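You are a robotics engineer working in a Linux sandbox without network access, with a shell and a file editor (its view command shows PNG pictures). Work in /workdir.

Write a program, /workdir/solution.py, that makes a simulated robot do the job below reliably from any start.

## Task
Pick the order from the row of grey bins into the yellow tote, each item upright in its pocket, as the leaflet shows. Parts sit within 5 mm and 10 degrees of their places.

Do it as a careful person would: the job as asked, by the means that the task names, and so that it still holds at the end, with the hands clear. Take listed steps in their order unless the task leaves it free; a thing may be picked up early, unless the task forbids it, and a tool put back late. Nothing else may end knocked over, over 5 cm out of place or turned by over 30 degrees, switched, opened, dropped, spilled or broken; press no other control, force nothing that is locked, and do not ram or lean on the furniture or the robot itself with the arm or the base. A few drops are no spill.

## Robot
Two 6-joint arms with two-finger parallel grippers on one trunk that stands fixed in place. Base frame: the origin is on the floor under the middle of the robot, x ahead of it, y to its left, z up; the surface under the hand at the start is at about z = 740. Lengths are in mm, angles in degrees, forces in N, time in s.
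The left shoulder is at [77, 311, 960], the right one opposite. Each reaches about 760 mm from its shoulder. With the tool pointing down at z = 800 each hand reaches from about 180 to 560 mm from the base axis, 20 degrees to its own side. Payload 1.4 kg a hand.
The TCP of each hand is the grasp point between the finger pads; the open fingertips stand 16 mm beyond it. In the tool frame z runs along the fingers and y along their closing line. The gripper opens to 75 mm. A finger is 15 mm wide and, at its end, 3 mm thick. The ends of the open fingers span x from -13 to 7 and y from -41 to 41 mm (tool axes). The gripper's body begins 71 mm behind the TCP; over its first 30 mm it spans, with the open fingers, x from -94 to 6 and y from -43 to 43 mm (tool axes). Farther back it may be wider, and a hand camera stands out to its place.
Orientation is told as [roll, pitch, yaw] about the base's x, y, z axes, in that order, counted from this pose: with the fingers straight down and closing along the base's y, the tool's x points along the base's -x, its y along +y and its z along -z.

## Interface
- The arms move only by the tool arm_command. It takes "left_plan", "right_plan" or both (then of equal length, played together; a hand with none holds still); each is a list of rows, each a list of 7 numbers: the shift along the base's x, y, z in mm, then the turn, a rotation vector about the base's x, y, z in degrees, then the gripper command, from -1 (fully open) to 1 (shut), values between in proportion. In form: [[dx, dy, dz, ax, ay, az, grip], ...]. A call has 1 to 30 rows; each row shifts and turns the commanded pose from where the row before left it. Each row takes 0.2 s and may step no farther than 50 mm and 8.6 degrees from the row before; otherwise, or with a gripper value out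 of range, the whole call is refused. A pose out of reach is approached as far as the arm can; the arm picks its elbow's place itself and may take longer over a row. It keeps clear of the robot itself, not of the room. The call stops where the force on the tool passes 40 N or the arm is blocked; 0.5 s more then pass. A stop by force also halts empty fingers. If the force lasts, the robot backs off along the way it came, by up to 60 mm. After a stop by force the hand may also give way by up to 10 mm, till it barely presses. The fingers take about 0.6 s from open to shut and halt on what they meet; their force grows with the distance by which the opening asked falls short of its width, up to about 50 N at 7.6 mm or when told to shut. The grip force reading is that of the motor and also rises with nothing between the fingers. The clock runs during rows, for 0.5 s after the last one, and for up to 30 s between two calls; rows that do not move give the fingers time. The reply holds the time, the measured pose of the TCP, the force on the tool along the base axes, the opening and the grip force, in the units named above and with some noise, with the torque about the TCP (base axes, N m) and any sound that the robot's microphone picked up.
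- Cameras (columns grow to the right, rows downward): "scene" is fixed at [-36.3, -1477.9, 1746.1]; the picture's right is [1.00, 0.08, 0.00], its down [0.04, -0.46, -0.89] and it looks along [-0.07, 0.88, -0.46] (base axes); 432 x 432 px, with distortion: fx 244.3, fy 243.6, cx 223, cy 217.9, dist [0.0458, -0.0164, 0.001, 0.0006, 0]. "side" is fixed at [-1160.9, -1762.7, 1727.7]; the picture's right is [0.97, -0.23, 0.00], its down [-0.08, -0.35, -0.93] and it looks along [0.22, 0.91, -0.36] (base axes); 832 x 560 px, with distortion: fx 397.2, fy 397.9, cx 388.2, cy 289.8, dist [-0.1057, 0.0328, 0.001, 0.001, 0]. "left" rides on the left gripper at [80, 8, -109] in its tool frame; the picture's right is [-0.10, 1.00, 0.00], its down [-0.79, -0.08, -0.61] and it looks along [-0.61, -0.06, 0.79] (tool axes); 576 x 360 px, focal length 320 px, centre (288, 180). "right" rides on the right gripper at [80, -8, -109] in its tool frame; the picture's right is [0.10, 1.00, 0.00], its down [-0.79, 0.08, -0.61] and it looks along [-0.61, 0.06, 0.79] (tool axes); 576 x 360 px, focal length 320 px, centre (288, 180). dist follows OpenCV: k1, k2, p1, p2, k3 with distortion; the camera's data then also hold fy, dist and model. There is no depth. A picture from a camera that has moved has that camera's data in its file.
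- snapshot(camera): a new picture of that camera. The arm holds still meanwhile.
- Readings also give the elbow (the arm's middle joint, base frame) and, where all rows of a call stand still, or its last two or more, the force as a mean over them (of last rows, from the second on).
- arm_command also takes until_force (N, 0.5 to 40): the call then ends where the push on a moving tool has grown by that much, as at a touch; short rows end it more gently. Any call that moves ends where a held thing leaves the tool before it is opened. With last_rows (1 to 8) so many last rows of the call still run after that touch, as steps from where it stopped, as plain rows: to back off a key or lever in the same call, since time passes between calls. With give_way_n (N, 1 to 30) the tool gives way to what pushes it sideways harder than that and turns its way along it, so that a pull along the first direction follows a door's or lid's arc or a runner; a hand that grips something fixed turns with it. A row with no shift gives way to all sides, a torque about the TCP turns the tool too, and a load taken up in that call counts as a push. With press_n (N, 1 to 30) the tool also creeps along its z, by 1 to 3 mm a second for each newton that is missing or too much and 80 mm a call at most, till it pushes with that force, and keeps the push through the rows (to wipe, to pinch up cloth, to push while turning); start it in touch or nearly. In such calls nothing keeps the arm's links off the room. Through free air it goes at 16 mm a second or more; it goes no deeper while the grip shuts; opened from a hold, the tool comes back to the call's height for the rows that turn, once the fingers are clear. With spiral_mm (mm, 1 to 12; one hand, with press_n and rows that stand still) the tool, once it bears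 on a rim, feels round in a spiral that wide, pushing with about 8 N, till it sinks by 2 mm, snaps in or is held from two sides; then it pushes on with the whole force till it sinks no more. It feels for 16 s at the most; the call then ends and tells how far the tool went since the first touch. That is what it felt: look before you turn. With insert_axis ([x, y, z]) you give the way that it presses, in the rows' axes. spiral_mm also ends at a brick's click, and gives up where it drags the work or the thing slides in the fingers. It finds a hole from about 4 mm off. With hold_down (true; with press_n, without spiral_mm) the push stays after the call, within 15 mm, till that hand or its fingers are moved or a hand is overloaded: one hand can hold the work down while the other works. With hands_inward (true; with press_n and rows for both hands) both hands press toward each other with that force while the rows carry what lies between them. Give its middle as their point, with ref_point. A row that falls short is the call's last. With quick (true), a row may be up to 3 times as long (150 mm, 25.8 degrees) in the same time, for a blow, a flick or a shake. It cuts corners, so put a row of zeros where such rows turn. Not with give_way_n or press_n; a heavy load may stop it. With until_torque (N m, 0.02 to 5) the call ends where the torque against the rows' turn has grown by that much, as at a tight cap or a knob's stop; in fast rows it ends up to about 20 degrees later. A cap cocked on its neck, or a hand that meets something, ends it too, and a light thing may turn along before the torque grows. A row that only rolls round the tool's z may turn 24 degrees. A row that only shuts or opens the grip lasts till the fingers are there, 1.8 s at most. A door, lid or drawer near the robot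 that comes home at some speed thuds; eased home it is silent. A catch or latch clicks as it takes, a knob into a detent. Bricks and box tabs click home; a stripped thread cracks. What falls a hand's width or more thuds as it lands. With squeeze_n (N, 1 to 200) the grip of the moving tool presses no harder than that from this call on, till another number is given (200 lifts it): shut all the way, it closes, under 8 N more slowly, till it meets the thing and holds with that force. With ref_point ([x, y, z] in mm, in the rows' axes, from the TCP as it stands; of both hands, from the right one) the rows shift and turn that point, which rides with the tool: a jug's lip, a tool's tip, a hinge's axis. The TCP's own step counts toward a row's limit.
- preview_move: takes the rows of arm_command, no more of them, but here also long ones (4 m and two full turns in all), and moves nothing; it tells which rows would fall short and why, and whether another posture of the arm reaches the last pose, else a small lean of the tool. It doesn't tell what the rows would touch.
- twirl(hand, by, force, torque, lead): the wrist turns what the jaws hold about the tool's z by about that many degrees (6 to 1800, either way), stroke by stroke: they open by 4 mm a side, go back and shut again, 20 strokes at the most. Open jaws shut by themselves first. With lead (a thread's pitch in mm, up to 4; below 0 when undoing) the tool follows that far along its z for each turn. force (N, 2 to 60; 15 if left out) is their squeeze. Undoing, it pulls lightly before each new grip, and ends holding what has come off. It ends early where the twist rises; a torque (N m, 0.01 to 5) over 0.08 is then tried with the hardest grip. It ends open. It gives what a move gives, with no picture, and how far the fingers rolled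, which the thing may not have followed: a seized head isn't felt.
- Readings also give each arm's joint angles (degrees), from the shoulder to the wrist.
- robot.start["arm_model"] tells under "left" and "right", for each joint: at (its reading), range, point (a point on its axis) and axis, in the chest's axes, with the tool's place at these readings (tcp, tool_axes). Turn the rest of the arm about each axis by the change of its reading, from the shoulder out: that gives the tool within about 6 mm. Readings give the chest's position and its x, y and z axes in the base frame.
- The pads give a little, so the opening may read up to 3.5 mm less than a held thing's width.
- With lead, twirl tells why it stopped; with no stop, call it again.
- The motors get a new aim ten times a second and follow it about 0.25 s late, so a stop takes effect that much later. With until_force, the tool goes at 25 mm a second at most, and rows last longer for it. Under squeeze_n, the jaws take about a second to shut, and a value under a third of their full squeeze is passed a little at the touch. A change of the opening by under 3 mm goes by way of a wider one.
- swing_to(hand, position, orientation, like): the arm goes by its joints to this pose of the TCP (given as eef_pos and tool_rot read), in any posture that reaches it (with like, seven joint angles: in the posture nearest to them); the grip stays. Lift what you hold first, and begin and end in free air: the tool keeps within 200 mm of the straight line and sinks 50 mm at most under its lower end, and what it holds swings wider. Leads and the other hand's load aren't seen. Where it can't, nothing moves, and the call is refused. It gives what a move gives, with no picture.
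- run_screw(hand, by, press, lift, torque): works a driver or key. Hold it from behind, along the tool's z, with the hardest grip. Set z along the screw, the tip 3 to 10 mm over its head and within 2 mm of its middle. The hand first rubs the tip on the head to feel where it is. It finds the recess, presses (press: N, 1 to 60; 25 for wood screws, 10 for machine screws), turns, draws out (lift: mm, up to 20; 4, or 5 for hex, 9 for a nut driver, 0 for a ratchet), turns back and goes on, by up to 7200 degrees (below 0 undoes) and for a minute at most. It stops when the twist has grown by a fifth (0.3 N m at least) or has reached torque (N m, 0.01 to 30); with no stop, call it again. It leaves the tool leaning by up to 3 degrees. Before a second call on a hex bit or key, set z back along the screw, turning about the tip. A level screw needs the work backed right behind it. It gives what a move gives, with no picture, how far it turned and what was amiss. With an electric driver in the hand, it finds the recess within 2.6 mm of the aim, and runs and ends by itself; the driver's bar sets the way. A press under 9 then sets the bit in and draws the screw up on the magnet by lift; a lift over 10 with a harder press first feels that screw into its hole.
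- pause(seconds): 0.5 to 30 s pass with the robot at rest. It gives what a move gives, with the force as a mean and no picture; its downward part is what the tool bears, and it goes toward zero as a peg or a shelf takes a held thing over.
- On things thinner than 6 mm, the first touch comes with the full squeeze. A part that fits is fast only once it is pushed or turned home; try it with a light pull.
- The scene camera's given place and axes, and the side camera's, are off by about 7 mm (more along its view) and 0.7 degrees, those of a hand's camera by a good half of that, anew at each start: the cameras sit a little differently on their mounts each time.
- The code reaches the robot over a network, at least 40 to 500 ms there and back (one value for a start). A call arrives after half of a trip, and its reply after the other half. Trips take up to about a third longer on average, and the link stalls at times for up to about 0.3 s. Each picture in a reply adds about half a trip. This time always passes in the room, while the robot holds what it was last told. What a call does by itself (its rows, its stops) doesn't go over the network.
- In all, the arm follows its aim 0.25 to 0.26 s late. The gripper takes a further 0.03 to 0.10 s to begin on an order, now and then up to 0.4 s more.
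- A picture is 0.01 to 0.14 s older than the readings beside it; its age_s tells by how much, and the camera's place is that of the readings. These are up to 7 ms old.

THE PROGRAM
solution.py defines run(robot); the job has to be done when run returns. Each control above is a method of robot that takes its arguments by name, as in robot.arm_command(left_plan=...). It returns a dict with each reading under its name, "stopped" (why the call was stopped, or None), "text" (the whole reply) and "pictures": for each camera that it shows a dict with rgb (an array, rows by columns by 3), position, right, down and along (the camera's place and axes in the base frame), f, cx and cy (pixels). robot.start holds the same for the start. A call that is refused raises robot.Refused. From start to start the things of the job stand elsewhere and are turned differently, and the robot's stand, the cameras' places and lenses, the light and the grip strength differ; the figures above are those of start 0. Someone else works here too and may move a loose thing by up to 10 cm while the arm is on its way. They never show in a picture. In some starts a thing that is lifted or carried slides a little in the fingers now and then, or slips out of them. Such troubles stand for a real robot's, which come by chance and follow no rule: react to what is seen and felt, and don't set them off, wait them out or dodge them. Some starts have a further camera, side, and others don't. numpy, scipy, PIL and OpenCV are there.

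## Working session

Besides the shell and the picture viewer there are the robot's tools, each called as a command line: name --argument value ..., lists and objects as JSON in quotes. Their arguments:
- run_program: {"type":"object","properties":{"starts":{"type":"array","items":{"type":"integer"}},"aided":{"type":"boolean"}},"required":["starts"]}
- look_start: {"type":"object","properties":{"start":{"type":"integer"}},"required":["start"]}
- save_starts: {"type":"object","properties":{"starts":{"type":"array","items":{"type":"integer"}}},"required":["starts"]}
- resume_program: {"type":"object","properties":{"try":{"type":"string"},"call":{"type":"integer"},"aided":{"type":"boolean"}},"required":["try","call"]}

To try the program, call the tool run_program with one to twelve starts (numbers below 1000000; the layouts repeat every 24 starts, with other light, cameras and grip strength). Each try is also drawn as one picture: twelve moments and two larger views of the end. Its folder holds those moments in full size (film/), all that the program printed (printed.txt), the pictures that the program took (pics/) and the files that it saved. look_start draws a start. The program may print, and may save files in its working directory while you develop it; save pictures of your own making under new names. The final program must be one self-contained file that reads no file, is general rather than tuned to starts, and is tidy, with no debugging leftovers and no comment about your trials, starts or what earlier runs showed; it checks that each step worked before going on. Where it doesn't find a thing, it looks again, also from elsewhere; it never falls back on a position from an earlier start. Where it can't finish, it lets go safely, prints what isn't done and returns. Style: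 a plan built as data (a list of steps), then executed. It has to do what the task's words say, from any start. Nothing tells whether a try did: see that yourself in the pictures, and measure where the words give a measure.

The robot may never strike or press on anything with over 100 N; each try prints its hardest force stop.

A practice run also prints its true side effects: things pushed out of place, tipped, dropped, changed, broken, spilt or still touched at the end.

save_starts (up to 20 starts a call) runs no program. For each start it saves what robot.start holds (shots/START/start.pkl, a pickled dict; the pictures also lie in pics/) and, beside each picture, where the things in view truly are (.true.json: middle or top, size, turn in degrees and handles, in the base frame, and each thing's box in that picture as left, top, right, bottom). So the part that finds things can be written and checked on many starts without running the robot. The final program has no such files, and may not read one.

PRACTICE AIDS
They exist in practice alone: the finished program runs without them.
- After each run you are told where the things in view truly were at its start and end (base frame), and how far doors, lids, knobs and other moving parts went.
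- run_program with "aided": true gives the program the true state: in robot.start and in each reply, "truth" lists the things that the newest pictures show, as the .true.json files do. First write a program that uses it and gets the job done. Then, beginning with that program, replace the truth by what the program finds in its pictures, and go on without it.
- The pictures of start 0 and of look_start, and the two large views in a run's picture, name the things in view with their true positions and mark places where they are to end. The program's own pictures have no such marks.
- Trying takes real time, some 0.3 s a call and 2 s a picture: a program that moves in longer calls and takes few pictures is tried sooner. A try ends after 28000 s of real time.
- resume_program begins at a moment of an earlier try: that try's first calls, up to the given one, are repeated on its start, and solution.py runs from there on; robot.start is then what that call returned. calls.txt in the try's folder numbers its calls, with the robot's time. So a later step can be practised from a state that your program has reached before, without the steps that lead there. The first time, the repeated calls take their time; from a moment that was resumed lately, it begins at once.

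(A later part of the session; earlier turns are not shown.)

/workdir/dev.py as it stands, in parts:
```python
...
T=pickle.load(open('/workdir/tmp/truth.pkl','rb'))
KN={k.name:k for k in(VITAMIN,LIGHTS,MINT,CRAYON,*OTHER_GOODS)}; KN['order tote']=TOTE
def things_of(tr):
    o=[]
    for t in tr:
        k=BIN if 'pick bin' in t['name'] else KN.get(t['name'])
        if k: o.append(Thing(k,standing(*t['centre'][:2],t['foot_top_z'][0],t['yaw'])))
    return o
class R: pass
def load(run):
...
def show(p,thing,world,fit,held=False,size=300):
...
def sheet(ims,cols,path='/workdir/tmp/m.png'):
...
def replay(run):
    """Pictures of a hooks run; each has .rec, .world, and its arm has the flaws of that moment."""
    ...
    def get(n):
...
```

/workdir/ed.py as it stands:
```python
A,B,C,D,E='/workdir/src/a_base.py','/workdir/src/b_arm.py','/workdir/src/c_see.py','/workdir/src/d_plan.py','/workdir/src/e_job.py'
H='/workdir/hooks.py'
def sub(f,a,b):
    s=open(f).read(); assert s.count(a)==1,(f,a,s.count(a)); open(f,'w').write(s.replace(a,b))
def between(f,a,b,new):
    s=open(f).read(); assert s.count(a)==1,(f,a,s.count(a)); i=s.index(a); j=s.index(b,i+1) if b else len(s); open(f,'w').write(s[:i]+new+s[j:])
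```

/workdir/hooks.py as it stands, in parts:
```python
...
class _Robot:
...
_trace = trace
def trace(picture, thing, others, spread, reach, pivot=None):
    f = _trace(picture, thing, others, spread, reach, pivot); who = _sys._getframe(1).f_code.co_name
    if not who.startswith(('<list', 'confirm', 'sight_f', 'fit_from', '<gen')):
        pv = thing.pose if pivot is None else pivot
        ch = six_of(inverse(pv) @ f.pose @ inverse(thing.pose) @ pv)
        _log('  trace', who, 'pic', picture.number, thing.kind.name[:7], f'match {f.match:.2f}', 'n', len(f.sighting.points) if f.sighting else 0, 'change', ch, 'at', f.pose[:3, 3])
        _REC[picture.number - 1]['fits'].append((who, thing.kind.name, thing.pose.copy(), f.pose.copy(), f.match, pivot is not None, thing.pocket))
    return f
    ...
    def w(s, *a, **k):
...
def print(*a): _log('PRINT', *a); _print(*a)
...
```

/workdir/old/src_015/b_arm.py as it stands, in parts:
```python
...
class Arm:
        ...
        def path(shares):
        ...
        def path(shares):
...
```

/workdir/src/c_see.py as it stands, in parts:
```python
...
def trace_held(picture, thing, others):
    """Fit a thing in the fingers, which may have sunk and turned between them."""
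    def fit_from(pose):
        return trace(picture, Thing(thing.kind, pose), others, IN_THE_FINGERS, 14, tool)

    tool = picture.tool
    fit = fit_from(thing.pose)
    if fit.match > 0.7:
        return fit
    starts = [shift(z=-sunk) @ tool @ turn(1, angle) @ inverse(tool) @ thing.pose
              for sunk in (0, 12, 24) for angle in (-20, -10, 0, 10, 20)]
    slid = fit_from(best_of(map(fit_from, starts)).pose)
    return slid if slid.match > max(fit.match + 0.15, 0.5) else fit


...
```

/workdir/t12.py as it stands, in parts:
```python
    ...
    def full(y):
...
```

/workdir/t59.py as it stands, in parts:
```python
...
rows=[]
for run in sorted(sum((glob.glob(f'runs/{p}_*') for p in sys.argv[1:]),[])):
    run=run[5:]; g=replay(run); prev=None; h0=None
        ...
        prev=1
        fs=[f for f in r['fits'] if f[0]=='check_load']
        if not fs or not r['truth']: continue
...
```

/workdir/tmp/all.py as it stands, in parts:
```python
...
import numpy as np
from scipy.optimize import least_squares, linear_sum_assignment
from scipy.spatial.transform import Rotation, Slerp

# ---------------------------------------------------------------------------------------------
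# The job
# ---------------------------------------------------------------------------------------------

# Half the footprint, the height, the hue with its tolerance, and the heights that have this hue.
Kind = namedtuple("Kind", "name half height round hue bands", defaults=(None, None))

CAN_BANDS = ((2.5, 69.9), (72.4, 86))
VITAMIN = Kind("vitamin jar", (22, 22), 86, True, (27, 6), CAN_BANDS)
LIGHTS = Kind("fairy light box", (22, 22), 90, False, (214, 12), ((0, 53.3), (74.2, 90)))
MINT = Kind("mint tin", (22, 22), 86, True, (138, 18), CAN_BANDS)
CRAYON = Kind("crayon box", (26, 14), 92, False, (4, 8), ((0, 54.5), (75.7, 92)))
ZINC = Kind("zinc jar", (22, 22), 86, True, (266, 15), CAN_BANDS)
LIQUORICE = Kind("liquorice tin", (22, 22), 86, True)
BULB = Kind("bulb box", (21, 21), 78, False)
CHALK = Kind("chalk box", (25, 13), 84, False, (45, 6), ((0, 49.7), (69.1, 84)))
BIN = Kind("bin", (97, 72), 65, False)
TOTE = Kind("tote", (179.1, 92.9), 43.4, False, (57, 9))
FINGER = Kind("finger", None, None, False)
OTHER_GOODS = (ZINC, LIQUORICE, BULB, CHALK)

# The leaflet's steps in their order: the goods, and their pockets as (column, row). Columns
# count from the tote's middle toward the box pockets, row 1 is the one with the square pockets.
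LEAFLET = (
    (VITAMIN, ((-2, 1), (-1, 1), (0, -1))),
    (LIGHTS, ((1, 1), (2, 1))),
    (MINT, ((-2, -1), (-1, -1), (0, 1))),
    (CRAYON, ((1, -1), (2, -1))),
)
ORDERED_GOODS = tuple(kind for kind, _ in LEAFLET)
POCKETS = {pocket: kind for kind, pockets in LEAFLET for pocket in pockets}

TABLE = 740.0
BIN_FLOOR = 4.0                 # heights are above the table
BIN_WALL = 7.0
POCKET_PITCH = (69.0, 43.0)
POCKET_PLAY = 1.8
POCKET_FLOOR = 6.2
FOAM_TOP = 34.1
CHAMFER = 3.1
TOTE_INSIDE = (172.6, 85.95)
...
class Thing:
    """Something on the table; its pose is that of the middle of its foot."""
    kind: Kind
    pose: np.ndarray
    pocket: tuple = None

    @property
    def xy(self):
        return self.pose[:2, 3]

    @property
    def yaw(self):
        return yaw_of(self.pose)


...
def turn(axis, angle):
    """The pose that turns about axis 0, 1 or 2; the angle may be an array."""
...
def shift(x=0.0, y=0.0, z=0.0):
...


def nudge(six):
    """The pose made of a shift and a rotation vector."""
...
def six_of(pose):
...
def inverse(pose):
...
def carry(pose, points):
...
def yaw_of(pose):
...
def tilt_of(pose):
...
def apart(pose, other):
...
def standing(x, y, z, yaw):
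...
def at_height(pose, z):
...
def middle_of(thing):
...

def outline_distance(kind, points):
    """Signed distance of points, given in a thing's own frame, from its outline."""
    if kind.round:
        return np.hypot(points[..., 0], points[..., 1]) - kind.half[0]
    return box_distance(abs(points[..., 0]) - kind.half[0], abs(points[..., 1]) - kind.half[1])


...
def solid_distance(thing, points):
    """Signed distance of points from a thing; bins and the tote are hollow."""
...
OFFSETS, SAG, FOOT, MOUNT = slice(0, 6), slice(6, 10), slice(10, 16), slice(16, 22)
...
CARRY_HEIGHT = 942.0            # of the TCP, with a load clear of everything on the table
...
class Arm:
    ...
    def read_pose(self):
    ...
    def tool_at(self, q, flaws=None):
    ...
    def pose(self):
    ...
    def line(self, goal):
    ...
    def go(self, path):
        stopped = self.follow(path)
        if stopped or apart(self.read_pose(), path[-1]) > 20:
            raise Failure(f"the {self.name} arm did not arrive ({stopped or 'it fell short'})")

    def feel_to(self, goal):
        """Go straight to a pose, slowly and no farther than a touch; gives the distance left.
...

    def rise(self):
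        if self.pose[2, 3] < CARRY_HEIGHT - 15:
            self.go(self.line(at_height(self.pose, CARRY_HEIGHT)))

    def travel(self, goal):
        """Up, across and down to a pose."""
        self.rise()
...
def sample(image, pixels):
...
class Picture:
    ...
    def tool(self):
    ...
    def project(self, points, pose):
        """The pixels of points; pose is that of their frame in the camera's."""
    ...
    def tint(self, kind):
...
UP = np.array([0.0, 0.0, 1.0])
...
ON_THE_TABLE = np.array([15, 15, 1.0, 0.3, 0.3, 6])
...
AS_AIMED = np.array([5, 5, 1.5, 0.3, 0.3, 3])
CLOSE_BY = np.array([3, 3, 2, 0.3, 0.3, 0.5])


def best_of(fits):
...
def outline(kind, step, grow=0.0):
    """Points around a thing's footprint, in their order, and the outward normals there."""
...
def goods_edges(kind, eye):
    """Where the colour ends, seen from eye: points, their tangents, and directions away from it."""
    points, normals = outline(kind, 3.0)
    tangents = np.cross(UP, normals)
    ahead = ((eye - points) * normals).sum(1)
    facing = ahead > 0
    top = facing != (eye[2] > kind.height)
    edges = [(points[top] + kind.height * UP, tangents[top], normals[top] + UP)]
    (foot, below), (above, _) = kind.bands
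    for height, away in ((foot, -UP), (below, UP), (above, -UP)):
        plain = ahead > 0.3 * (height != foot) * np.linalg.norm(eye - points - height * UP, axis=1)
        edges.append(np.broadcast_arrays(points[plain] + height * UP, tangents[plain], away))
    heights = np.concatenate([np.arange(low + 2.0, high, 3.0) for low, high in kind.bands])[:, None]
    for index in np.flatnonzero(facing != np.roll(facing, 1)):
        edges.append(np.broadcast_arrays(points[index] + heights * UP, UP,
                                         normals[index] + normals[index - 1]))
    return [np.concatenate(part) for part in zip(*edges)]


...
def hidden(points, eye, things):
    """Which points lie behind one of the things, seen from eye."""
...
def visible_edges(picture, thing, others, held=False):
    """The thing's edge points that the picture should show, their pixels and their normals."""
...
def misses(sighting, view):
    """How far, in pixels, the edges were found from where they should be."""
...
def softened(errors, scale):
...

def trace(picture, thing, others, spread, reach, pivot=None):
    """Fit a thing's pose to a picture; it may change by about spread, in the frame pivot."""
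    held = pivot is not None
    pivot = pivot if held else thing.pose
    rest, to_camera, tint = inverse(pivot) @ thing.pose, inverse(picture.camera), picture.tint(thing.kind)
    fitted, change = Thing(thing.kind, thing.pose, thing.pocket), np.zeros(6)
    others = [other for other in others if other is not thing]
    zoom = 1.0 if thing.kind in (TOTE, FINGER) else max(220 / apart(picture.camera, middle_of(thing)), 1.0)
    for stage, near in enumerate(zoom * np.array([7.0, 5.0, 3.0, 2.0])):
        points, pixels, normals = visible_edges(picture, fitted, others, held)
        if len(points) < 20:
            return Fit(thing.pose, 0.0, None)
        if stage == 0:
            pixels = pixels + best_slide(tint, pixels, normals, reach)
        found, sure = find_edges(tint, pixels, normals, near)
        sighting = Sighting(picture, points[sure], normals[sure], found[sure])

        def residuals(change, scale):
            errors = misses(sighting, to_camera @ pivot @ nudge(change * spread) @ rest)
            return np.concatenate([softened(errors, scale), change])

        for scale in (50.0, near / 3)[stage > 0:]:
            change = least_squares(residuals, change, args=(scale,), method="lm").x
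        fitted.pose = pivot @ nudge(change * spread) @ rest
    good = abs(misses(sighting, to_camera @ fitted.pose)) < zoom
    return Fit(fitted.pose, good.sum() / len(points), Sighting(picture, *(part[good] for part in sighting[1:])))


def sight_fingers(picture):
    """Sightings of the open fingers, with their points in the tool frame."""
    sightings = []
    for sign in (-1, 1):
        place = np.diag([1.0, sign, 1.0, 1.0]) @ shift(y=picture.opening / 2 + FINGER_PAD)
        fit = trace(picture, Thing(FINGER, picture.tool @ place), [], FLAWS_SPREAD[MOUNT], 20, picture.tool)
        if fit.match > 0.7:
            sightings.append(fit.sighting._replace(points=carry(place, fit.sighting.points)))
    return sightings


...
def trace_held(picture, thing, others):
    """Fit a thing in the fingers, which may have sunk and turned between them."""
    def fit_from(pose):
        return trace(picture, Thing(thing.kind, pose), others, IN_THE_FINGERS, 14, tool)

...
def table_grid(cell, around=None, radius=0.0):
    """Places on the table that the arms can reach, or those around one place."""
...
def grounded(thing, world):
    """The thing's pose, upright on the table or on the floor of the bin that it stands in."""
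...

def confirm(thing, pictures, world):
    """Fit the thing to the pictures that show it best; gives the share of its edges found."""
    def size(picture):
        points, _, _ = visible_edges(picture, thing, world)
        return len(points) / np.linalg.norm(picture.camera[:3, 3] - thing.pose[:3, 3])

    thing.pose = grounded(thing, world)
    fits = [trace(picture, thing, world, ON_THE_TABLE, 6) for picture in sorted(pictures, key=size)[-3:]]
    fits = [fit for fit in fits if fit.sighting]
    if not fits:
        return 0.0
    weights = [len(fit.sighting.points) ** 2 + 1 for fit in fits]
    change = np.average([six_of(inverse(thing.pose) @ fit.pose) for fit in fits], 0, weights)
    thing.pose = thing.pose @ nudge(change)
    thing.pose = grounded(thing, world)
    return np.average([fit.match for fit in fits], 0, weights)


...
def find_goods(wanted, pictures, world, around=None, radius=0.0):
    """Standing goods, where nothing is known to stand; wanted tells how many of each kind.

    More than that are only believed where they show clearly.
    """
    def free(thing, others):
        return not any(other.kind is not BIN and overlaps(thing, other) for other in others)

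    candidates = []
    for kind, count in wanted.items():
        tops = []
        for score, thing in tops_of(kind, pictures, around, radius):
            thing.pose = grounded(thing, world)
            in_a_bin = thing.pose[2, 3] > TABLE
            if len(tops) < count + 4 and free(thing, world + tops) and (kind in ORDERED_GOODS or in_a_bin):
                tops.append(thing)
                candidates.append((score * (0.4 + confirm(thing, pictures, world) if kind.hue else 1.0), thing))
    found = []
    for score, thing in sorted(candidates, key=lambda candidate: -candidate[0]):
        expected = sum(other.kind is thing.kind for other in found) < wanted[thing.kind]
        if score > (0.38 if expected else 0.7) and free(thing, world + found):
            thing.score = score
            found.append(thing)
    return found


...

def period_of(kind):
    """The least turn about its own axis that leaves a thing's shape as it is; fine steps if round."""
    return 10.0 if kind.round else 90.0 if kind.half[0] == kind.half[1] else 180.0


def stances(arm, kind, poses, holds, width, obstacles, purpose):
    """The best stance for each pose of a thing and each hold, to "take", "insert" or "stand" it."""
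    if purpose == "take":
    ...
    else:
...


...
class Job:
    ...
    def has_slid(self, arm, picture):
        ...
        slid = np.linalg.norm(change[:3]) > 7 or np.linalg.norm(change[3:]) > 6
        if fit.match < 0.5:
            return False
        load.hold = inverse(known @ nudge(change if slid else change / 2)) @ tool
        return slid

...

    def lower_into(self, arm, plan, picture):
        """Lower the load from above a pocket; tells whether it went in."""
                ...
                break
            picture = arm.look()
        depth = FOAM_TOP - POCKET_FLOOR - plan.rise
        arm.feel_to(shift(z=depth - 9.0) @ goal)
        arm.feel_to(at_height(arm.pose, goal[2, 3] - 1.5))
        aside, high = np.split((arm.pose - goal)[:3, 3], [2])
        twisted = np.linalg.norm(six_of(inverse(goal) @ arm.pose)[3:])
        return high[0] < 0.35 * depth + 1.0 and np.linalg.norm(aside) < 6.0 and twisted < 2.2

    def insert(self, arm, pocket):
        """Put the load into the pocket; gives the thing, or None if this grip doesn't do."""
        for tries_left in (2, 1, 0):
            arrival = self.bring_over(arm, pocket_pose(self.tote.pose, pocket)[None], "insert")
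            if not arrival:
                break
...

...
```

View /workdir/tmp/m.png

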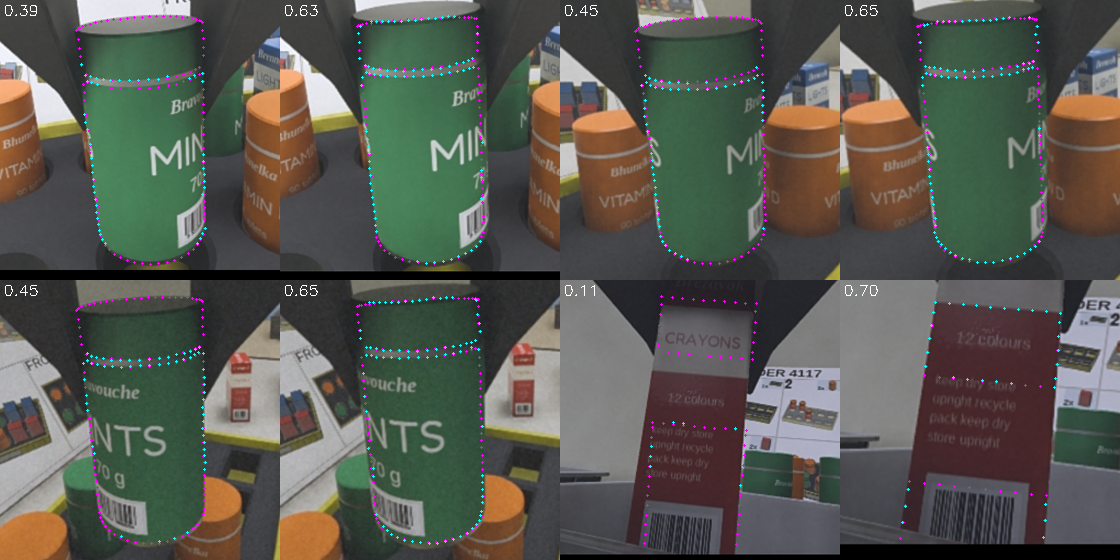

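```bash
cd /workdir && cp -r src old/src_022 && python3 - <<'EOF'
from ed import *
# --- seeing
sub(C,'''    top = facing != (eye[2] > kind.height)
''','''    steepness = (eye[2] - kind.height) / np.linalg.norm(eye - kind.height * UP)
    top = (facing != (steepness > 0)) & ~(-0.05 < steepness < 0.4)      # seen flat on, a top shines grey
''')
sub(C,'''def trace(picture, thing, others, spread, reach, pivot=None):
    """Fit a thing's pose to a picture; it may change by about spread, in the frame pivot."""
    held = pivot is not None
    pivot = pivot if held else thing.pose
''','''def trace(picture, thing, others, spread, reach, held=False):
    """Fit a thing's pose to a picture; it may change by about spread, in the tool's axes if held."""
    pivot = picture.tool if held else shift(*thing.pose[:3, 3])
''')
sub(C,'FLAWS_SPREAD[MOUNT], 20, picture.tool)','FLAWS_SPREAD[MOUNT], 20, held=True)')
sub(C,'IN_THE_FINGERS, 14, tool)','IN_THE_FINGERS, 14, held=True)')
sub(H,'def trace(picture, thing, others, spread, reach, pivot=None):\n    f = _trace(picture, thing, others, spread, reach, pivot)','def trace(picture, thing, others, spread, reach, held=False):\n    pivot = picture.tool if held else None; f = _trace(picture, thing, others, spread, reach, held)')
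sub(H,"pv = thing.pose if pivot is None else pivot","pv = shift(*thing.pose[:3, 3]) if pivot is None else pivot")
sub(H,"'fit_from', '<gen'","'fit_from', '<gen', 'calibrate_on', 'trace_j', 'find_f'")
# --- arm
sub(B,"apart(self.read_pose(), path[-1]) > 20:","apart(self.read_pose(), path[-1]) > 35:")
sub(B,'''    def rise(self):
        if self.pose[2, 3] < CARRY_HEIGHT - 15:
            self.go(self.line(at_height(self.pose, CARRY_HEIGHT)))
''','''    def rise(self):
        """Straight up; an arm that has been pressing on something stays low at the first go."""
        for _ in range(2):
            if self.pose[2, 3] < CARRY_HEIGHT - 15:
                self.go(self.line(at_height(self.pose, CARRY_HEIGHT)))
''')
# --- lowering
between(E,'''        depth = FOAM_TOP - POCKET_FLOOR - plan.rise
''','    def insert(self','''        depth = FOAM_TOP - POCKET_FLOOR - plan.rise
        arm.feel_to(shift(z=depth - 9.0) @ goal)
        for _ in range(3):
            arm.feel_to(at_height(arm.pose, max(arm.pose[2, 3] - 12.0, goal[2, 3] - 1.5)))
            miss = (arm.pose - goal)[:3, 3]
            if np.hypot(*miss[:2]) > 6.5 or np.linalg.norm(six_of(inverse(goal) @ arm.pose)[3:]) > 2.2:
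                return False
            if miss[2] < 4.0:
                break
        return miss[2] < 0.25 * depth + 2.0

''')
EOF
cat > t59b.py <<'EOF'
# refit held items with the current code; error of fit relative to truth, minus nothing
from dev import *
rows=[]
for run in sorted(glob.glob('runs/022_*'))[int(sys.argv[1])::2]:
    run=run[5:]; g=replay(run); prev=None
    for r in g.d['rec']:
        if not r['hold']: prev=None; continue
        k,h=r['hold']; kind=KN[k]
        if prev is None: h0=h
        prev=1
        if not [f for f in r['fits'] if f[0]=='check_load']: continue
        p=g(r['n']); tool=p.tool; mid=lambda P:(P@shift(z=kind.height/2))[:3,3]; pose=tool@inverse(h0)
        t=min((t for t in r['truth'] if t['name']==k),key=lambda t:np.linalg.norm(t['centre']-mid(pose)),default=None)
        if t is None or np.linalg.norm(t['centre']-mid(pose))>40: continue
        f=trace_held(p,Thing(kind,pose),p.world); F=turn(2,yaw_of(tool@turn(1,180)))[:3,:3]
        rows.append((run,r['n'],k,(mid(pose)-t['centre'])@F,(mid(f.pose)-t['centre'])@F,f.match,180-tilt_of(tool),tool[2,3],abs(tilt_of(pose)-t['tilt']),abs(tilt_of(f.pose)-t['tilt']),(f.pose-pose)[:3,3]@F))
pickle.dump(rows,open(f'tmp/holds{sys.argv[1]}.pkl','wb'))
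EOF
cat > t59c.py <<'EOF'
import pickle,numpy as np
np.set_printoptions(precision=1,suppress=True)
rows=sum((pickle.load(open(f'tmp/holds{i}.pkl','rb')) for i in (0,1)),[])
for k in ('vitamin jar','fairy light box','mint tin','crayon box'):
    R_=[r for r in rows if r[2]==k and r[8]<3 and abs(r[3][2])<5]; e0=np.array([r[3] for r in R_]); e1=np.array([r[4] for r in R_]); d=np.array([r[10] for r in R_])
    print(k[:5],len(R_),'prior',e0.mean(0),e0.std(0),'fit',e1.mean(0),e1.std(0),'foot d',d.mean(0),d.std(0),'match',np.quantile([r[5] for r in R_],[.1,.5]).round(2).tolist(),'tilt',np.mean([r[8:10] for r in R_],0))
    print('    ',[(r[0][9:],r[1],r[10].round().tolist(),round(float(r[5]),2)) for r in R_ if np.linalg.norm(r[10])>7])
EOF
python3 t59b.py 0 & python3 t59b.py 1; wait; python3 t59c.py
```

```text
vitam 48 prior [ 3.3 -0.7 -0.5] [2.2 1.4 1.4] fit [ 3.4 -0.5 -0. ] [2.  1.4 0.9] foot d [0.6 0.1 0.5] [1.5 0.3 1.2] match [0.68, 0.77] tilt [0.3 0.8]
     []
fairy 30 prior [ 2.9  0.3 -0.3] [2.2 1.8 1.3] fit [ 4.9  0.4 -0.4] [2.4 1.9 1.5] foot d [ 2.2  0.2 -0.1] [2.4 0.4 1.3] match [0.83, 0.94] tilt [0.5 0.9]
     []
mint  47 prior [ 3.3  0.6 -0.8] [2.6 1.8 1.4] fit [ 4.1  0.7 -1. ] [2.4 1.8 4.7] foot d [ 1.1  0.  -0.2] [2.  0.5 4.5] match [0.61, 0.76] tilt [0.4 0.9]
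     [('35', 69, [-0.0, -1.0, -29.0], 0.6)]
crayo 27 prior [ 2.9  1.1 -0.6] [2.4 1.5 1.5] fit [ 5.1  1.3 -0.8] [1.9 1.4 1.4] foot d [ 1.4  0.1 -0.1] [2.1 0.5 1.1] match [0.82, 0.91] tilt [0.4 0.9]
     []
```

```bash
cd /workdir && sed -i 's/max(fit.match + 0.15, 0.5)/max(fit.match + 0.15, 0.65)/' src/c_see.py && cat > t61.py <<'EOF'
# at the hover over a pocket: error of believed load and of believed pocket, heading frame
from dev import *
rows=[]
for run in sorted(sum((glob.glob(f'runs/{p}_*') for p in sys.argv[1:]),[])):
    run=run[5:]; g=replay(run); out=[]
    for r in g.d['rec']:
        ft=[f for f in r['fits'] if f[0]=='lower_into']; fl=[f for f in r['fits'] if f[0]=='check_load']
        if not ft or not fl: continue
        k,h=r['hold']; kind=KN[k]; tool=g.arms[r['arm']].tool_at(r['joints']); mid=lambda P:(P@shift(z=kind.height/2))[:3,3]; F=turn(2,yaw_of(tool@turn(1,180)))[:3,:3]
        m=(mid(fl[0][2])+mid(fl[0][3]))/2
        t=min((t for t in r['truth'] if t['name']==k),key=lambda t:np.linalg.norm(t['centre']-m)); tt=[t for t in r['truth'] if t['name']=='order tote']
        if not tt or np.linalg.norm(m-t['centre'])>25: continue
        P=ft[0][3] if ft[0][4]>.7 else ft[0][2]; loc=carry(inverse(P),np.array([[*m[:2],774]]))
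        et=(carry(P,loc)-carry(standing(*tt[0]['centre'][:2],740,tt[0]['yaw']),loc))[0]@F; el=(m-t['centre'])@F
        e0=(carry(ft[0][2],loc)-carry(standing(*tt[0]['centre'][:2],740,tt[0]['yaw']),loc))[0]@F
        out.append((*el[:2],*et[:2],*(el-et)[:2],e0[0],180-tilt_of(tool),ft[0][4],kind.round))
    o=np.array(out); rows+=out; print(run,len(o),'load',o[:,:2].mean(0),'tote',o[:,2:4].mean(0),'before',o[:,6].mean().round(1),'diff along',o[:,4].round().astype(int))
o=np.array(rows); print('diff',o[:,4:6].mean(0),o[:,4:6].std(0),'round',o[o[:,9]>0,4].mean().round(1),'box',o[o[:,9]==0,4].mean().round(1),'tote seen',o[o[:,8]>.7,4].mean().round(1),'not',o[o[:,8]<=.7,4].round())
print(np.polyfit(o[:,7]-45,o[:,4],1)*[10,1])
EOF
python3 t61.py 022
```

```text
022_start1 10 load [3.6 1.4] tote [0.4 2.1] before 0.3 diff along [3 1 3 3 5 3 3 1 5 5]
022_start12 7 load [7.9 1.2] tote [2.7 2. ] before 2.7 diff along [3 3 4 5 6 7 8]
022_start26 10 load [4.  0.4] tote [1.1 0.4] before 0.9 diff along [1 3 2 4 4 4 1 3 3 5]
022_start31 11 load [3.7 0.6] tote [-0.1  0.8] before -0.0 diff along [ 1  1  2  4  5  3 11  2  3  4  5]
022_start33 3 load [ 5.9 -0.2] tote [1.9 0.4] before 2.0 diff along [5 4 3]
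022_start35 10 load [ 3.7 -0.3] tote [ 0.4 -0.6] before 0.6 diff along [2 2 3 3 4 2 5 3 6 1]
022_start38 11 load [ 4.  -1.6] tote [ 1.1 -0.8] before 0.4 diff along [1 3 2 4 2 4 1 3 6 4 1]
022_start5 10 load [4.4 0. ] tote [0.7 0.6] before 0.7 diff along [ 2  4  2  3  4  3 13  2  2  3]
diff [ 3.5 -0.4] [2.1 1.1] round 3.2 box 4.0 tote seen 3.4 not [3. 3. 5. 7. 3. 4. 5. 5. 3. 5. 2. 6. 2. 4. 6. 3. 3.]
[0.4 3.6]
```

```bash
cd /workdir && cat > t62.py <<'EOF'
# signed edge offsets (px, + = outward) at the true pose, by edge type, in aim pictures
from dev import *
from collections import defaultdict
S=defaultdict(list)
for run in sorted(glob.glob('runs/022_*')):
    run=run[5:]; g=replay(run)
    for r in g.d['rec']:
        fs=[f for f in r['fits'] if f[0]=='aim_at' and f[4]>.6]
        if not fs: continue
        p=g(r['n']); f=fs[0]; kind=KN[f[1]]; t=min((t for t in r['truth'] if t['name']==f[1]),key=lambda t:np.linalg.norm(t['centre'][:2]-f[3][:2,3]))
        if np.linalg.norm(t['centre'][:2]-f[3][:2,3])>12: continue
        true=standing(*t['centre'][:2],t['foot_top_z'][0],yaw_of(f[3])); oth=[w for w in p.world if apart(w.pose,true)>20]
        fit=trace(p,Thing(kind,f[3]),oth,AS_AIMED,3); s=fit.sighting; view=inverse(p.camera)@true
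        m=-misses(s,view); vert=abs(s.normals[:,0])>.85; z=s.points[:,2]; F=turn(2,yaw_of(p.tool@turn(1,180)))[:3,:3]
        L,Rr=m[vert&(s.normals[:,0]>0)],m[vert&(s.normals[:,0]<0)]
        d=apart(p.camera,true@shift(z=60))
        if len(L)>3 and len(Rr)>3: S[f[1],'side'].append((np.median(L)+np.median(Rr))/2); S[f[1],'dist'].append(d)
        for nm,k in (('top',z>kind.height-.1),('foot',z<2.6),('below',abs(z-kind.bands[0][1])<.01),('above',abs(z-kind.bands[1][0])<.01)):
            if (k&~vert).sum()>3: S[f[1],nm].append(np.median(m[k&~vert]))
        e=(fit.pose-true)[:3,3]@F; S[f[1],'ex'].append(e[0]); S[f[1],'ez'].append(e[2])
for k in ORDERED_GOODS: print(k.name[:5],' '.join(f"{n} {np.mean(S[k.name,n]):.2f}±{np.std(S[k.name,n]):.1f}({len(S[k.name,n])})" for n in('dist','side','top','foot','below','above','ex','ez')))
EOF
python3 t62.py
```

```text
Traceback (most recent call last):
  File "/workdir/t62.py", line 14, in <module>
    m=-misses(s,view); vert=abs(s.normals[:,0])>.85; z=s.points[:,2]; F=turn(2,yaw_of(p.tool@turn(1,180)))[:3,:3]
       ~~~~~~^^^^^^^^
  File "/workdir/tmp/all.py", line 735, in misses
    return ((sighting.picture.project(sighting.points, view) - sighting.found) * sighting.normals).sum(1)
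             ^^^^^^^^^^^^^^^^
AttributeError: 'NoneType' object has no attribute 'picture'
```

```bash
cd /workdir && sed -i 's/s=fit.sighting; view=inverse(p.camera)@true/s=fit.sighting; view=inverse(p.camera)@true\n        if not s: continue/' t62.py && python3 t62.py
```

```text
vitam dist 153.25±10.0(26) side -0.65±0.7(26) top 0.46±1.6(8) foot nan±nan(0) below 1.00±3.1(26) above -0.39±3.1(26) ex 1.93±1.7(26) ez -0.85±1.3(26)
fairy dist 151.01±9.4(19) side -1.53±0.6(19) top -3.16±1.0(4) foot nan±nan(0) below 2.00±1.6(3) above 0.27±3.5(19) ex 2.61±1.1(19) ez -1.48±1.3(19)
mint  dist 154.77±8.4(28) side -0.99±1.0(28) top -1.24±2.6(16) foot nan±nan(0) below 0.88±3.6(30) above -0.09±3.5(30) ex 3.01±2.2(30) ez -1.85±0.9(30)
crayo dist 159.13±9.4(17) side -1.34±0.6(17) top -0.95±1.8(10) foot nan±nan(0) below 3.95±3.3(10) above -1.03±3.4(15) ex 3.31±1.8(17) ez -1.44±0.7(17)
numpy/_core/fromnumeric.py:3860: RuntimeWarning: Mean of empty slice.
  return _methods._mean(a, axis=axis, dtype=dtype,
numpy/_core/_methods.py:144: RuntimeWarning: invalid value encountered in scalar divide
  ret = ret.dtype.type(ret / rcount)
numpy/_core/_methods.py:222: RuntimeWarning: Degrees of freedom <= 0 for slice
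  ret = _var(a, axis=axis, dtype=dtype, out=out, ddof=ddof,
numpy/_core/_methods.py:180: RuntimeWarning: invalid value encountered in divide
  arrmean = um.true_divide(arrmean, div, out=arrmean,
numpy/_core/_methods.py:214: RuntimeWarning: invalid value encountered in scalar divide
  ret = ret.dtype.type(ret / rcount)
```

```bash
cd /workdir && python3 - <<'EOF'
from ed import *
sub(C,'''    points, normals = outline(kind, 3.0)
    tangents = np.cross(UP, normals)''','''    points, normals = outline(kind, 3.0, -0.45 if kind.round else -0.8)      # the colour fades at its borders
    tangents = np.cross(UP, normals)''')
EOF
python3 t62.py 2>/dev/null | sed -E 's/top.*above[^ ]* [^ ]*//' ; python3 t59b.py 0 & python3 t59b.py 1; wait; python3 t59c.py
```

```text
vitam dist 153.25±10.0(26) side 0.43±0.8(26)  ex -0.52±1.8(26) ez 0.25±1.3(26)
fairy dist 149.77±9.1(17) side 0.97±0.8(17)  ex -1.44±1.7(19) ez 0.14±1.3(19)
mint  dist 155.00±8.8(25) side -0.04±1.0(25)  ex 0.97±2.2(30) ez -0.85±0.9(30)
crayo dist 161.52±8.3(14) side 0.85±0.6(14)  ex -1.20±2.1(15) ez 0.87±0.8(15)
vitam 48 prior [ 3.3 -0.7 -0.5] [2.2 1.4 1.4] fit [ 0.7 -0.4  0.8] [2.3 1.4 1.3] foot d [-1.4  0.2  1.3] [2.2 0.4 1.8] match [0.63, 0.74] tilt [0.3 1.9]
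     [('33', 33, [-7.0, 1.0, -2.0], 0.91), ('33', 34, [-8.0, 1.0, -2.0], 0.79)]
fairy 30 prior [ 2.9  0.3 -0.3] [2.2 1.8 1.3] fit [1.2 0.5 0.4] [2.4 1.8 1.4] foot d [-1.1  0.2  0.7] [2.7 0.5 1.2] match [0.78, 0.85] tilt [0.5 1.2]
     [('31', 43, [-7.0, 1.0, -1.0], 0.89)]
mint  47 prior [ 3.3  0.6 -0.8] [2.6 1.8 1.4] fit [1.8 0.8 0.5] [3.2 1.8 1.5] foot d [-0.6  0.2  1.3] [2.8 0.5 1.7] match [0.58, 0.73] tilt [0.4 1.5]
     [('12', 67, [11.0, 0.0, 3.0], 0.58)]
crayo 27 prior [ 2.9  1.1 -0.6] [2.4 1.5 1.5] fit [-0.1  1.2  1.1] [1.7 1.4 1.4] foot d [-2.4  0.1  1.8] [3.2 0.6 1.8] match [0.75, 0.8] tilt [0.4 1.5]
     [('26', 72, [-10.0, 1.0, -2.0], 0.83), ('26', 73, [-11.0, -0.0, -2.0], 0.83)]
```

```bash
cd /workdir && python3 - <<'EOF'
from ed import *
sub(C,'''outline(kind, 3.0, -0.45 if kind.round else -0.8)      # the colour fades at its borders''','outline(kind, 3.0)')
sub(C,'''        edges.append(np.broadcast_arrays(points[index] + heights * UP, UP,
                                         normals[index] + normals[index - 1]))
''','''        away = normals[index] + normals[index - 1]
        faded = away * (0.2 if kind.round else 0.55)        # the colour ends just short of the side
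        edges.append(np.broadcast_arrays(points[index] - faded + heights * UP, UP, away))
''')
EOF
python3 t62.py 2>/dev/null | sed -E 's/top.*above[^ ]* [^ ]*//' ; python3 t59b.py 0 & python3 t59b.py 1; wait; python3 t59c.py
```

```text
vitam dist 152.14±9.8(23) side 0.39±0.7(23)  ex 0.24±2.1(26) ez 0.06±1.5(26)
fairy dist 149.70±9.0(17) side -0.18±1.2(17)  ex 0.47±1.7(19) ez -0.52±1.7(19)
mint  dist 154.66±8.8(26) side -0.28±1.0(26)  ex 2.06±2.4(30) ez -1.38±1.2(30)
crayo dist 159.67±9.7(15) side -0.48±0.8(15)  ex 1.83±1.9(17) ez -0.76±1.3(17)
vitam 48 prior [ 3.3 -0.7 -0.5] [2.2 1.4 1.4] fit [ 1.3 -0.4  0.9] [2.2 1.4 1.1] foot d [-0.6  0.2  1.5] [2.1 0.4 1.7] match [0.63, 0.75] tilt [0.3 2.1]
     [('33', 34, [-8.0, 1.0, -2.0], 0.79)]
fairy 30 prior [ 2.9  0.3 -0.3] [2.2 1.8 1.3] fit [2.5 0.5 0.3] [2.5 1.8 1.3] foot d [0.2 0.2 0.7] [2.4 0.4 1.1] match [0.74, 0.86] tilt [0.5 1.1]
     []
mint  47 prior [ 3.3  0.6 -0.8] [2.6 1.8 1.4] fit [2.  0.8 0.6] [2.3 1.8 1.6] foot d [-0.4  0.1  1.4] [2.3 0.5 1.9] match [0.59, 0.73] tilt [0.4 1.7]
     []
crayo 27 prior [ 2.9  1.1 -0.6] [2.4 1.5 1.5] fit [1.8 1.3 0.6] [1.7 1.3 1.4] foot d [-0.8  0.1  1.3] [3.  0.7 1.6] match [0.73, 0.82] tilt [0.4 1.3]
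     [('26', 72, [-8.0, 1.0, -2.0], 0.79), ('26', 73, [-8.0, 0.0, -2.0], 0.9)]
```

```bash
cd /workdir && cat > t63.py <<'EOF'
# refit band heights on held pictures with the rotation known
from dev import *
from collections import defaultdict
rows=sum((pickle.load(open(f'tmp/holds{i}.pkl','rb')) for i in (0,1)),[]); S=defaultdict(list); G={}
for r in rows:
    if r[8]>1.5 or abs(r[3][2])>4 or r[5]<.65: continue
    g=G.get(r[0]) or G.setdefault(r[0],replay(r[0])); p=g(r[1]); kind=KN[r[2]]; m=r[1]
    while g.d['rec'][m-2]['hold']: m-=1
    pose=p.tool@inverse(g.d['rec'][m-1]['hold'][1]); f=trace_held(p,Thing(kind,pose),p.world)
    S[kind].append((f.sighting,pose,inverse(p.camera)))
for kind,L in S.items():
    hs=[kind.bands[0][0],kind.bands[0][1],kind.bands[1][0],kind.height]
    def res(v):
        o=[0.05*v[:5]]
        for i,(s,pose,tc) in enumerate(L):
            pts=s.points.copy(); side=np.ones(len(pts),bool)
            for j,h in enumerate(hs): k=abs(pts[:,2]-h)<.01; pts[k,2]+=v[j]; side&=~k
            pts[side,:2]*=1+v[4]/np.linalg.norm(pts[side,:2],axis=1,keepdims=True)
            t=v[5+3*i:8+3*i]; o+=[softened(misses(s._replace(points=pts),tc@shift(*(t+[0,0,0]))@pose),1.5)/3,t/[3,3,1.2]]
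        return np.concatenate(o)
    v=least_squares(res,np.zeros(5+3*len(L))).x
    print(kind.name[:5],len(L),hs,'d',v[:5].round(2).tolist(),'shift',v[5:].reshape(-1,3).mean(0),v[5:].reshape(-1,3).std(0))
EOF
python3 t63.py
```

```text
vitam 41 [2.5, 69.9, 72.4, 86] d [0.73, 0.12, -0.07, 0.03, 0.46] shift [ 0.1  0.1 -0. ] [0.9 0.4 1. ]
fairy 28 [0, 53.3, 74.2, 90] d [-0.08, 0.57, 0.29, 0.16, 0.21] shift [-0.1  0.2  0. ] [0.9 0.3 0.6]
mint  33 [2.5, 69.9, 72.4, 86] d [1.41, 0.49, 0.22, 0.11, 0.26] shift [0.1 0.3 0. ] [1.1 0.8 0.9]
crayo 27 [0, 54.5, 75.7, 92] d [0.63, 1.07, 0.5, 0.56, 0.36] shift [0.2 0.  0. ] [1.5 0.6 0.7]
```

```bash
cd /workdir && sed -i 's/f=trace_held(p,Thing(kind,pose),p.world)$/f=trace_held(p,Thing(kind,pose),p.world); pose=shift(*(turn(2,yaw_of(p.tool@turn(1,180)))[:3,:3]@[-2.4,0,0.5]))@pose/; s#t/\[3,3,1.2\]#t/[1.2,1.2,1.0]#' t63.py && python3 t63.py
```

```text
vitam 41 [2.5, 69.9, 72.4, 86] d [2.15, 0.01, -0.22, -0.43, 0.08] shift [0.3 0.2 0. ] [0.6 0.3 1.1]
fairy 28 [0, 53.3, 74.2, 90] d [0.93, 0.68, -0.01, -0.49, -0.29] shift [ 0.1  0.1 -0. ] [0.6 0.3 0.7]
mint  33 [2.5, 69.9, 72.4, 86] d [3.21, 0.69, 0.37, 0.08, -0.08] shift [0.3 0.3 0. ] [0.7 0.4 0.9]
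crayo 27 [0, 54.5, 75.7, 92] d [2.14, 1.45, 0.46, -0.01, -0.14] shift [0.3 0.  0. ] [1.1 0.2 0.7]
```

```bash
cd /workdir && python3 - <<'EOF'
from ed import *
sub(A,'CAN_BANDS = ((2.5, 69.9), (72.4, 86))','CAN_BANDS = ((5, 70.2), (72.5, 86))')
sub(A,'((0, 53.3), (74.2, 90))','((1, 54), (74.3, 90))')
sub(A,'((0, 54.5), (75.7, 92))','((2, 55.9), (76.1, 92))')
sub(A,'((0, 49.7), (69.1, 84))','((1, 50.5), (69.3, 84))')
sub(C,'(0.2 if kind.round else 0.55)','(0.2 if kind.round else 0.65)')
sub(E,'nudge(change if slid else change / 2)','nudge(change if slid else change / 3)')
EOF
python3 t62.py 2>/dev/null | sed -E 's/top.*above[^ ]* [^ ]*//' ; python3 t59b.py 0 & python3 t59b.py 1; wait; python3 t59c.py
```

```text
vitam dist 153.25±10.0(26) side 0.32±0.7(26)  ex 0.05±1.9(26) ez -0.01±1.4(26)
fairy dist 149.70±9.0(17) side 0.07±1.3(17)  ex -0.14±1.5(19) ez -0.32±1.7(19)
mint  dist 154.55±9.1(23) side -0.37±1.0(23)  ex 1.78±2.2(30) ez -1.35±1.0(30)
crayo dist 160.66±8.9(15) side -0.39±0.9(15)  ex 0.73±1.5(17) ez -0.43±1.2(17)
vitam 48 prior [ 3.3 -0.7 -0.5] [2.2 1.4 1.4] fit [ 0.9 -0.4 -0.2] [1.8 1.4 0.9] foot d [-2.3  0.3  0.3] [1.3 0.4 1.3] match [0.68, 0.76] tilt [0.3 0.7]
     [('33', 34, [-7.0, 1.0, -2.0], 0.87)]
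fairy 30 prior [ 2.9  0.3 -0.3] [2.2 1.8 1.3] fit [1.4 0.4 0. ] [2.6 1.8 1.2] foot d [-1.   0.2  0.3] [1.8 0.4 1.1] match [0.8, 0.9] tilt [0.5 0.7]
     []
mint  47 prior [ 3.3  0.6 -0.8] [2.6 1.8 1.4] fit [ 2.   0.8 -0.4] [2.9 1.8 1.4] foot d [-1.5  0.2  0.4] [2.7 0.5 1.5] match [0.58, 0.74] tilt [0.4 1. ]
     [('12', 67, [11.0, 0.0, 3.0], 0.58)]
crayo 27 prior [ 2.9  1.1 -0.6] [2.4 1.5 1.5] fit [0.6 1.2 0.1] [1.2 1.4 1. ] foot d [-2.5  0.1  0.8] [2.2 0.5 1.4] match [0.81, 0.92] tilt [0.4 0.7]
     [('26', 72, [-7.0, 1.0, -2.0], 0.81), ('26', 73, [-8.0, 0.0, -2.0], 0.89)]
```

```bash
cd /workdir
python3 - <<'EOF'
from ed import *
sub(E,"        if fit.match < 0.5:\n            return False\n        load.hold","        if fit.match < 0.6:\n            return False\n        load.hold")
sub(A,'''    pocket: tuple = None
''','''    pocket: tuple = None
    fallen: bool = False
''')
sub(C,'''CLOSE_BY = np.array([3, 3, 2, 0.3, 0.3, 0.5])
''','''CLOSE_BY = np.array([3, 3, 2, 0.3, 0.3, 0.5])
TUMBLED = np.array([8, 8, 8, 8, 8, 8.0])
''')
sub(C,'''            thing.score = score
''','''            thing.score = score  # DEV
''')
open(C,'a').write('''

# ---------------------------------------------------------------------------------------------
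# Finding a thing that has fallen
# ---------------------------------------------------------------------------------------------

def colour_field(kind, pictures, world, points):
    """How well the pictures agree that these points have a kind's colour; -1 within known solids."""
    bins = [thing for thing in world if thing.kind is BIN]
    votes, views = 0.0, 0.7
    for picture in pictures:
        camera, free = picture.camera, picture.free(3)
        for thing in world:
            if thing.kind not in (BIN, TOTE):
                ring = outline(thing.kind, 10.0, 3.0)[0]
                corners = carry(inverse(camera) @ thing.pose, np.vstack([ring, ring + (thing.kind.height + 3) * UP]))
                if corners[:, 2].min() > 20:
                    cv2.fillConvexPoly(free, cv2.convexHull(picture.project(corners, np.eye(4)).astype(np.int32)), 0)
        pixels = picture.project(points, inverse(camera))
        seen = sample(free, pixels) > 0.5
        seen[seen] = ~hidden(points[seen], camera[:3, 3], bins)
        strength = picture.tint(kind) / (picture.rgb.max(2) + 10)
        votes += seen * sample(cv2.GaussianBlur(np.clip(7 * strength - 1.4, 0, 1), (0, 0), 1.5), pixels)
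        views += seen
    solids = [solid_distance(thing, points) for thing in world if thing.kind is not TOTE]
    return np.where(np.min([points[..., 2] - TABLE, *solids], 0) < -1, -1.0, votes / views)


def fallen_guesses(kind, pictures, world, around, radius):
    """Poses in which a thing of this kind fills a patch of its colour, the best first."""
    cell = 8.0 if around is None else 5.0
    grid = table_grid(cell, around, radius)
    heights = TABLE + np.arange(-cell, 150.0, cell)
    points = np.concatenate([np.dstack([grid, np.full(grid.shape[:2], height)]) for height in heights])
    field = colour_field(kind, pictures, world, points).reshape(len(heights), *grid.shape[:2])
    cells = np.argsort(-ndimage.uniform_filter(field, int(36 / cell)), axis=None)[:500]
    middles, indices = points.reshape(-1, 3)[cells], np.transpose(np.unravel_index(cells, field.shape))
    rings = [outline(kind, 12.0, grow)[0] for grow in (-3.0, -11.0)]
    body = np.concatenate([ring + (height - kind.height / 2) * UP for ring in rings
                           for low, high in kind.bands for height in np.arange(high - 4, low, -12.0)])
    guesses = []
    for tilt in range(0, 181, 15):
        for heading in np.linspace(0, 360, int(1 + 23 * np.sin(np.radians(tilt))), endpoint=False):
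            for spin in (0.0,) if kind.round else np.arange(0.0, period_of(kind), 45.0):
                turned = turn(2, heading) @ turn(1, tilt) @ turn(2, spin)
                places = indices[:, None] + carry(turned, body)[:, ::-1] / cell
                scores = ndimage.map_coordinates(field, places.T, order=0).mean(0)
                guesses.append((scores.max(), shift(*middles[scores.argmax()]) @ turned @ shift(z=-kind.height / 2)))
    return [pose for score, pose in sorted(guesses, key=lambda guess: -guess[0]) if score > 0.25]


def trace_jointly(pictures, thing, world):
    """Fit a thing in any pose to several pictures; gives the share of its edges found."""
    def residuals(change):
        pose = thing.pose @ nudge(change * TUMBLED)
        return np.concatenate([change, *(softened(misses(sighting, view @ pose), 1.5) for sighting, view in seen)])

    for reach in (10, 5, 3):
        fits = [trace(picture, thing, world, TUMBLED * reach / 10, reach) for picture in pictures]
        seen = [(fit.sighting, inverse(fit.sighting.picture.camera)) for fit in fits if fit.match > 0.25]
        thing.pose = thing.pose @ nudge(least_squares(residuals, np.zeros(6), method="lm").x * TUMBLED)
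    fits = [trace(picture, thing, world, TUMBLED / 12, 2) for picture in pictures]
    counts = [len(visible_edges(picture, thing, world)[0]) for picture in pictures]
    return np.dot([fit.match for fit in fits], counts) / (sum(counts) + 20)


def find_fallen(kind, pictures, world, around=None, radius=0.0):
    """A thing of this kind in whatever pose, where nothing is known to be; None if there is none."""
    tried, best = [], (0.4, None)
    for pose in fallen_guesses(kind, pictures, world, around, radius):
        if len(tried) < 4 and all(np.linalg.norm(six_of(inverse(other) @ pose)[3:]) > 28 for other in tried):
            tried.append(pose)
            for thing in (Thing(kind, pose, fallen=True), Thing(kind, pose @ shift(z=kind.height) @ turn(0, 180.0), fallen=True)):
                clearest = sorted(pictures, key=lambda picture: clearness(picture, thing, world))[-4:]
                best = max(best, (trace_jointly(clearest, thing, world), thing), key=lambda found: found[0])
    return best[1]
''')
sub(C,'''def confirm(thing, pictures, world):
    """Fit the thing to the pictures that show it best; gives the share of its edges found."""
    def size(picture):
        points, _, _ = visible_edges(picture, thing, world)
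        return len(points) / np.linalg.norm(picture.camera[:3, 3] - thing.pose[:3, 3])

    thing.pose = grounded(thing, world)
    fits = [trace(picture, thing, world, ON_THE_TABLE, 6) for picture in sorted(pictures, key=size)[-3:]]
''','''def clearest(pictures, thing, world, count):
    """Those of the pictures that show most of a thing, and from nearest."""
    return sorted(pictures, key=lambda picture: len(visible_edges(picture, thing, world)[0])
                  / apart(picture.camera, thing.pose))[-count:]


def confirm(thing, pictures, world):
    """Fit a standing thing to the pictures that show it best; gives the share of its edges found."""
    thing.pose = grounded(thing, world)
    fits = [trace(picture, thing, world, ON_THE_TABLE, 6) for picture in clearest(pictures, thing, world, 3)]
''')
sub(C,'''                clearest = sorted(pictures, key=lambda picture: clearness(picture, thing, world))[-4:]
                best = max(best, (trace_jointly(clearest, thing, world), thing), key=lambda found: found[0])
''','''                match = trace_jointly(clearest(pictures, thing, world, 4), thing, world)
                best = max(best, (match, thing), key=lambda found: found[0])
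''')
sub(A,'from scipy.optimize','from scipy import ndimage\nfrom scipy.optimize')
s=open(D).read(); i=s.index('def period_of'); j=s.index('def stances'); blk=s[i:j]; open(D,'w').write(s[:i]+s[j:])
sub(A,'def outline_distance(kind, points):',blk+'def outline_distance(kind, points):')
EOF
cat > t64.py <<'EOF'
# t64.py RUN KIND FROM TO [x y]: find a fallen thing in those pictures
from dev import *
g=replay(sys.argv[1]); kind=KN[sys.argv[2]]; P=[g(n) for n in range(int(sys.argv[3]),int(sys.argv[4])+1)]
world=[t for t in g(int(sys.argv[4])+int(os.environ.get('AFTER',2))).world if not t.fallen] if (os:=__import__('os')) else 0
tr=[t for p in P for t in p.rec['truth'] if t['name']==kind.name and t['tilt']>5]; print(tr[:1])
_tj=trace_jointly
def trace_jointly(p,t,w):
    m0=middle_of(t)[:3,3]; a0=t.pose[:3,2]; m=_tj(p,t,w); a=t.pose[:3,2]; f=lambda a:(round(np.degrees(np.arctan2(a[1],a[0]))),round(np.degrees(np.arccos(a[2]))))
    print('  ',m0,f(a0),'->',middle_of(t)[:3,3],f(a),round(m,2),[q.number for q in p]); return m
t0=time.time(); around=np.array(sys.argv[5:7],float) if len(sys.argv)>5 else None
th=find_fallen(kind,P,world,around,100.); print(time.time()-t0)
if th: sheet([show(p,th,world,trace(p,th,world,TUMBLED/12,2),size=250) for p in clearest(P,th,world,4)],4)
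EOF
python3 t64.py 022_start12 "mint tin" 78 89
```

```text
[{'name': 'mint tin', 'centre': [425.0, -127.0, 766.0], 'size': [44.0, 44.0, 86.0], 'yaw': 64.0, 'tilt': 90, 'foot_top_z': [741.0, 791.0]}]
12.470548868179321
```

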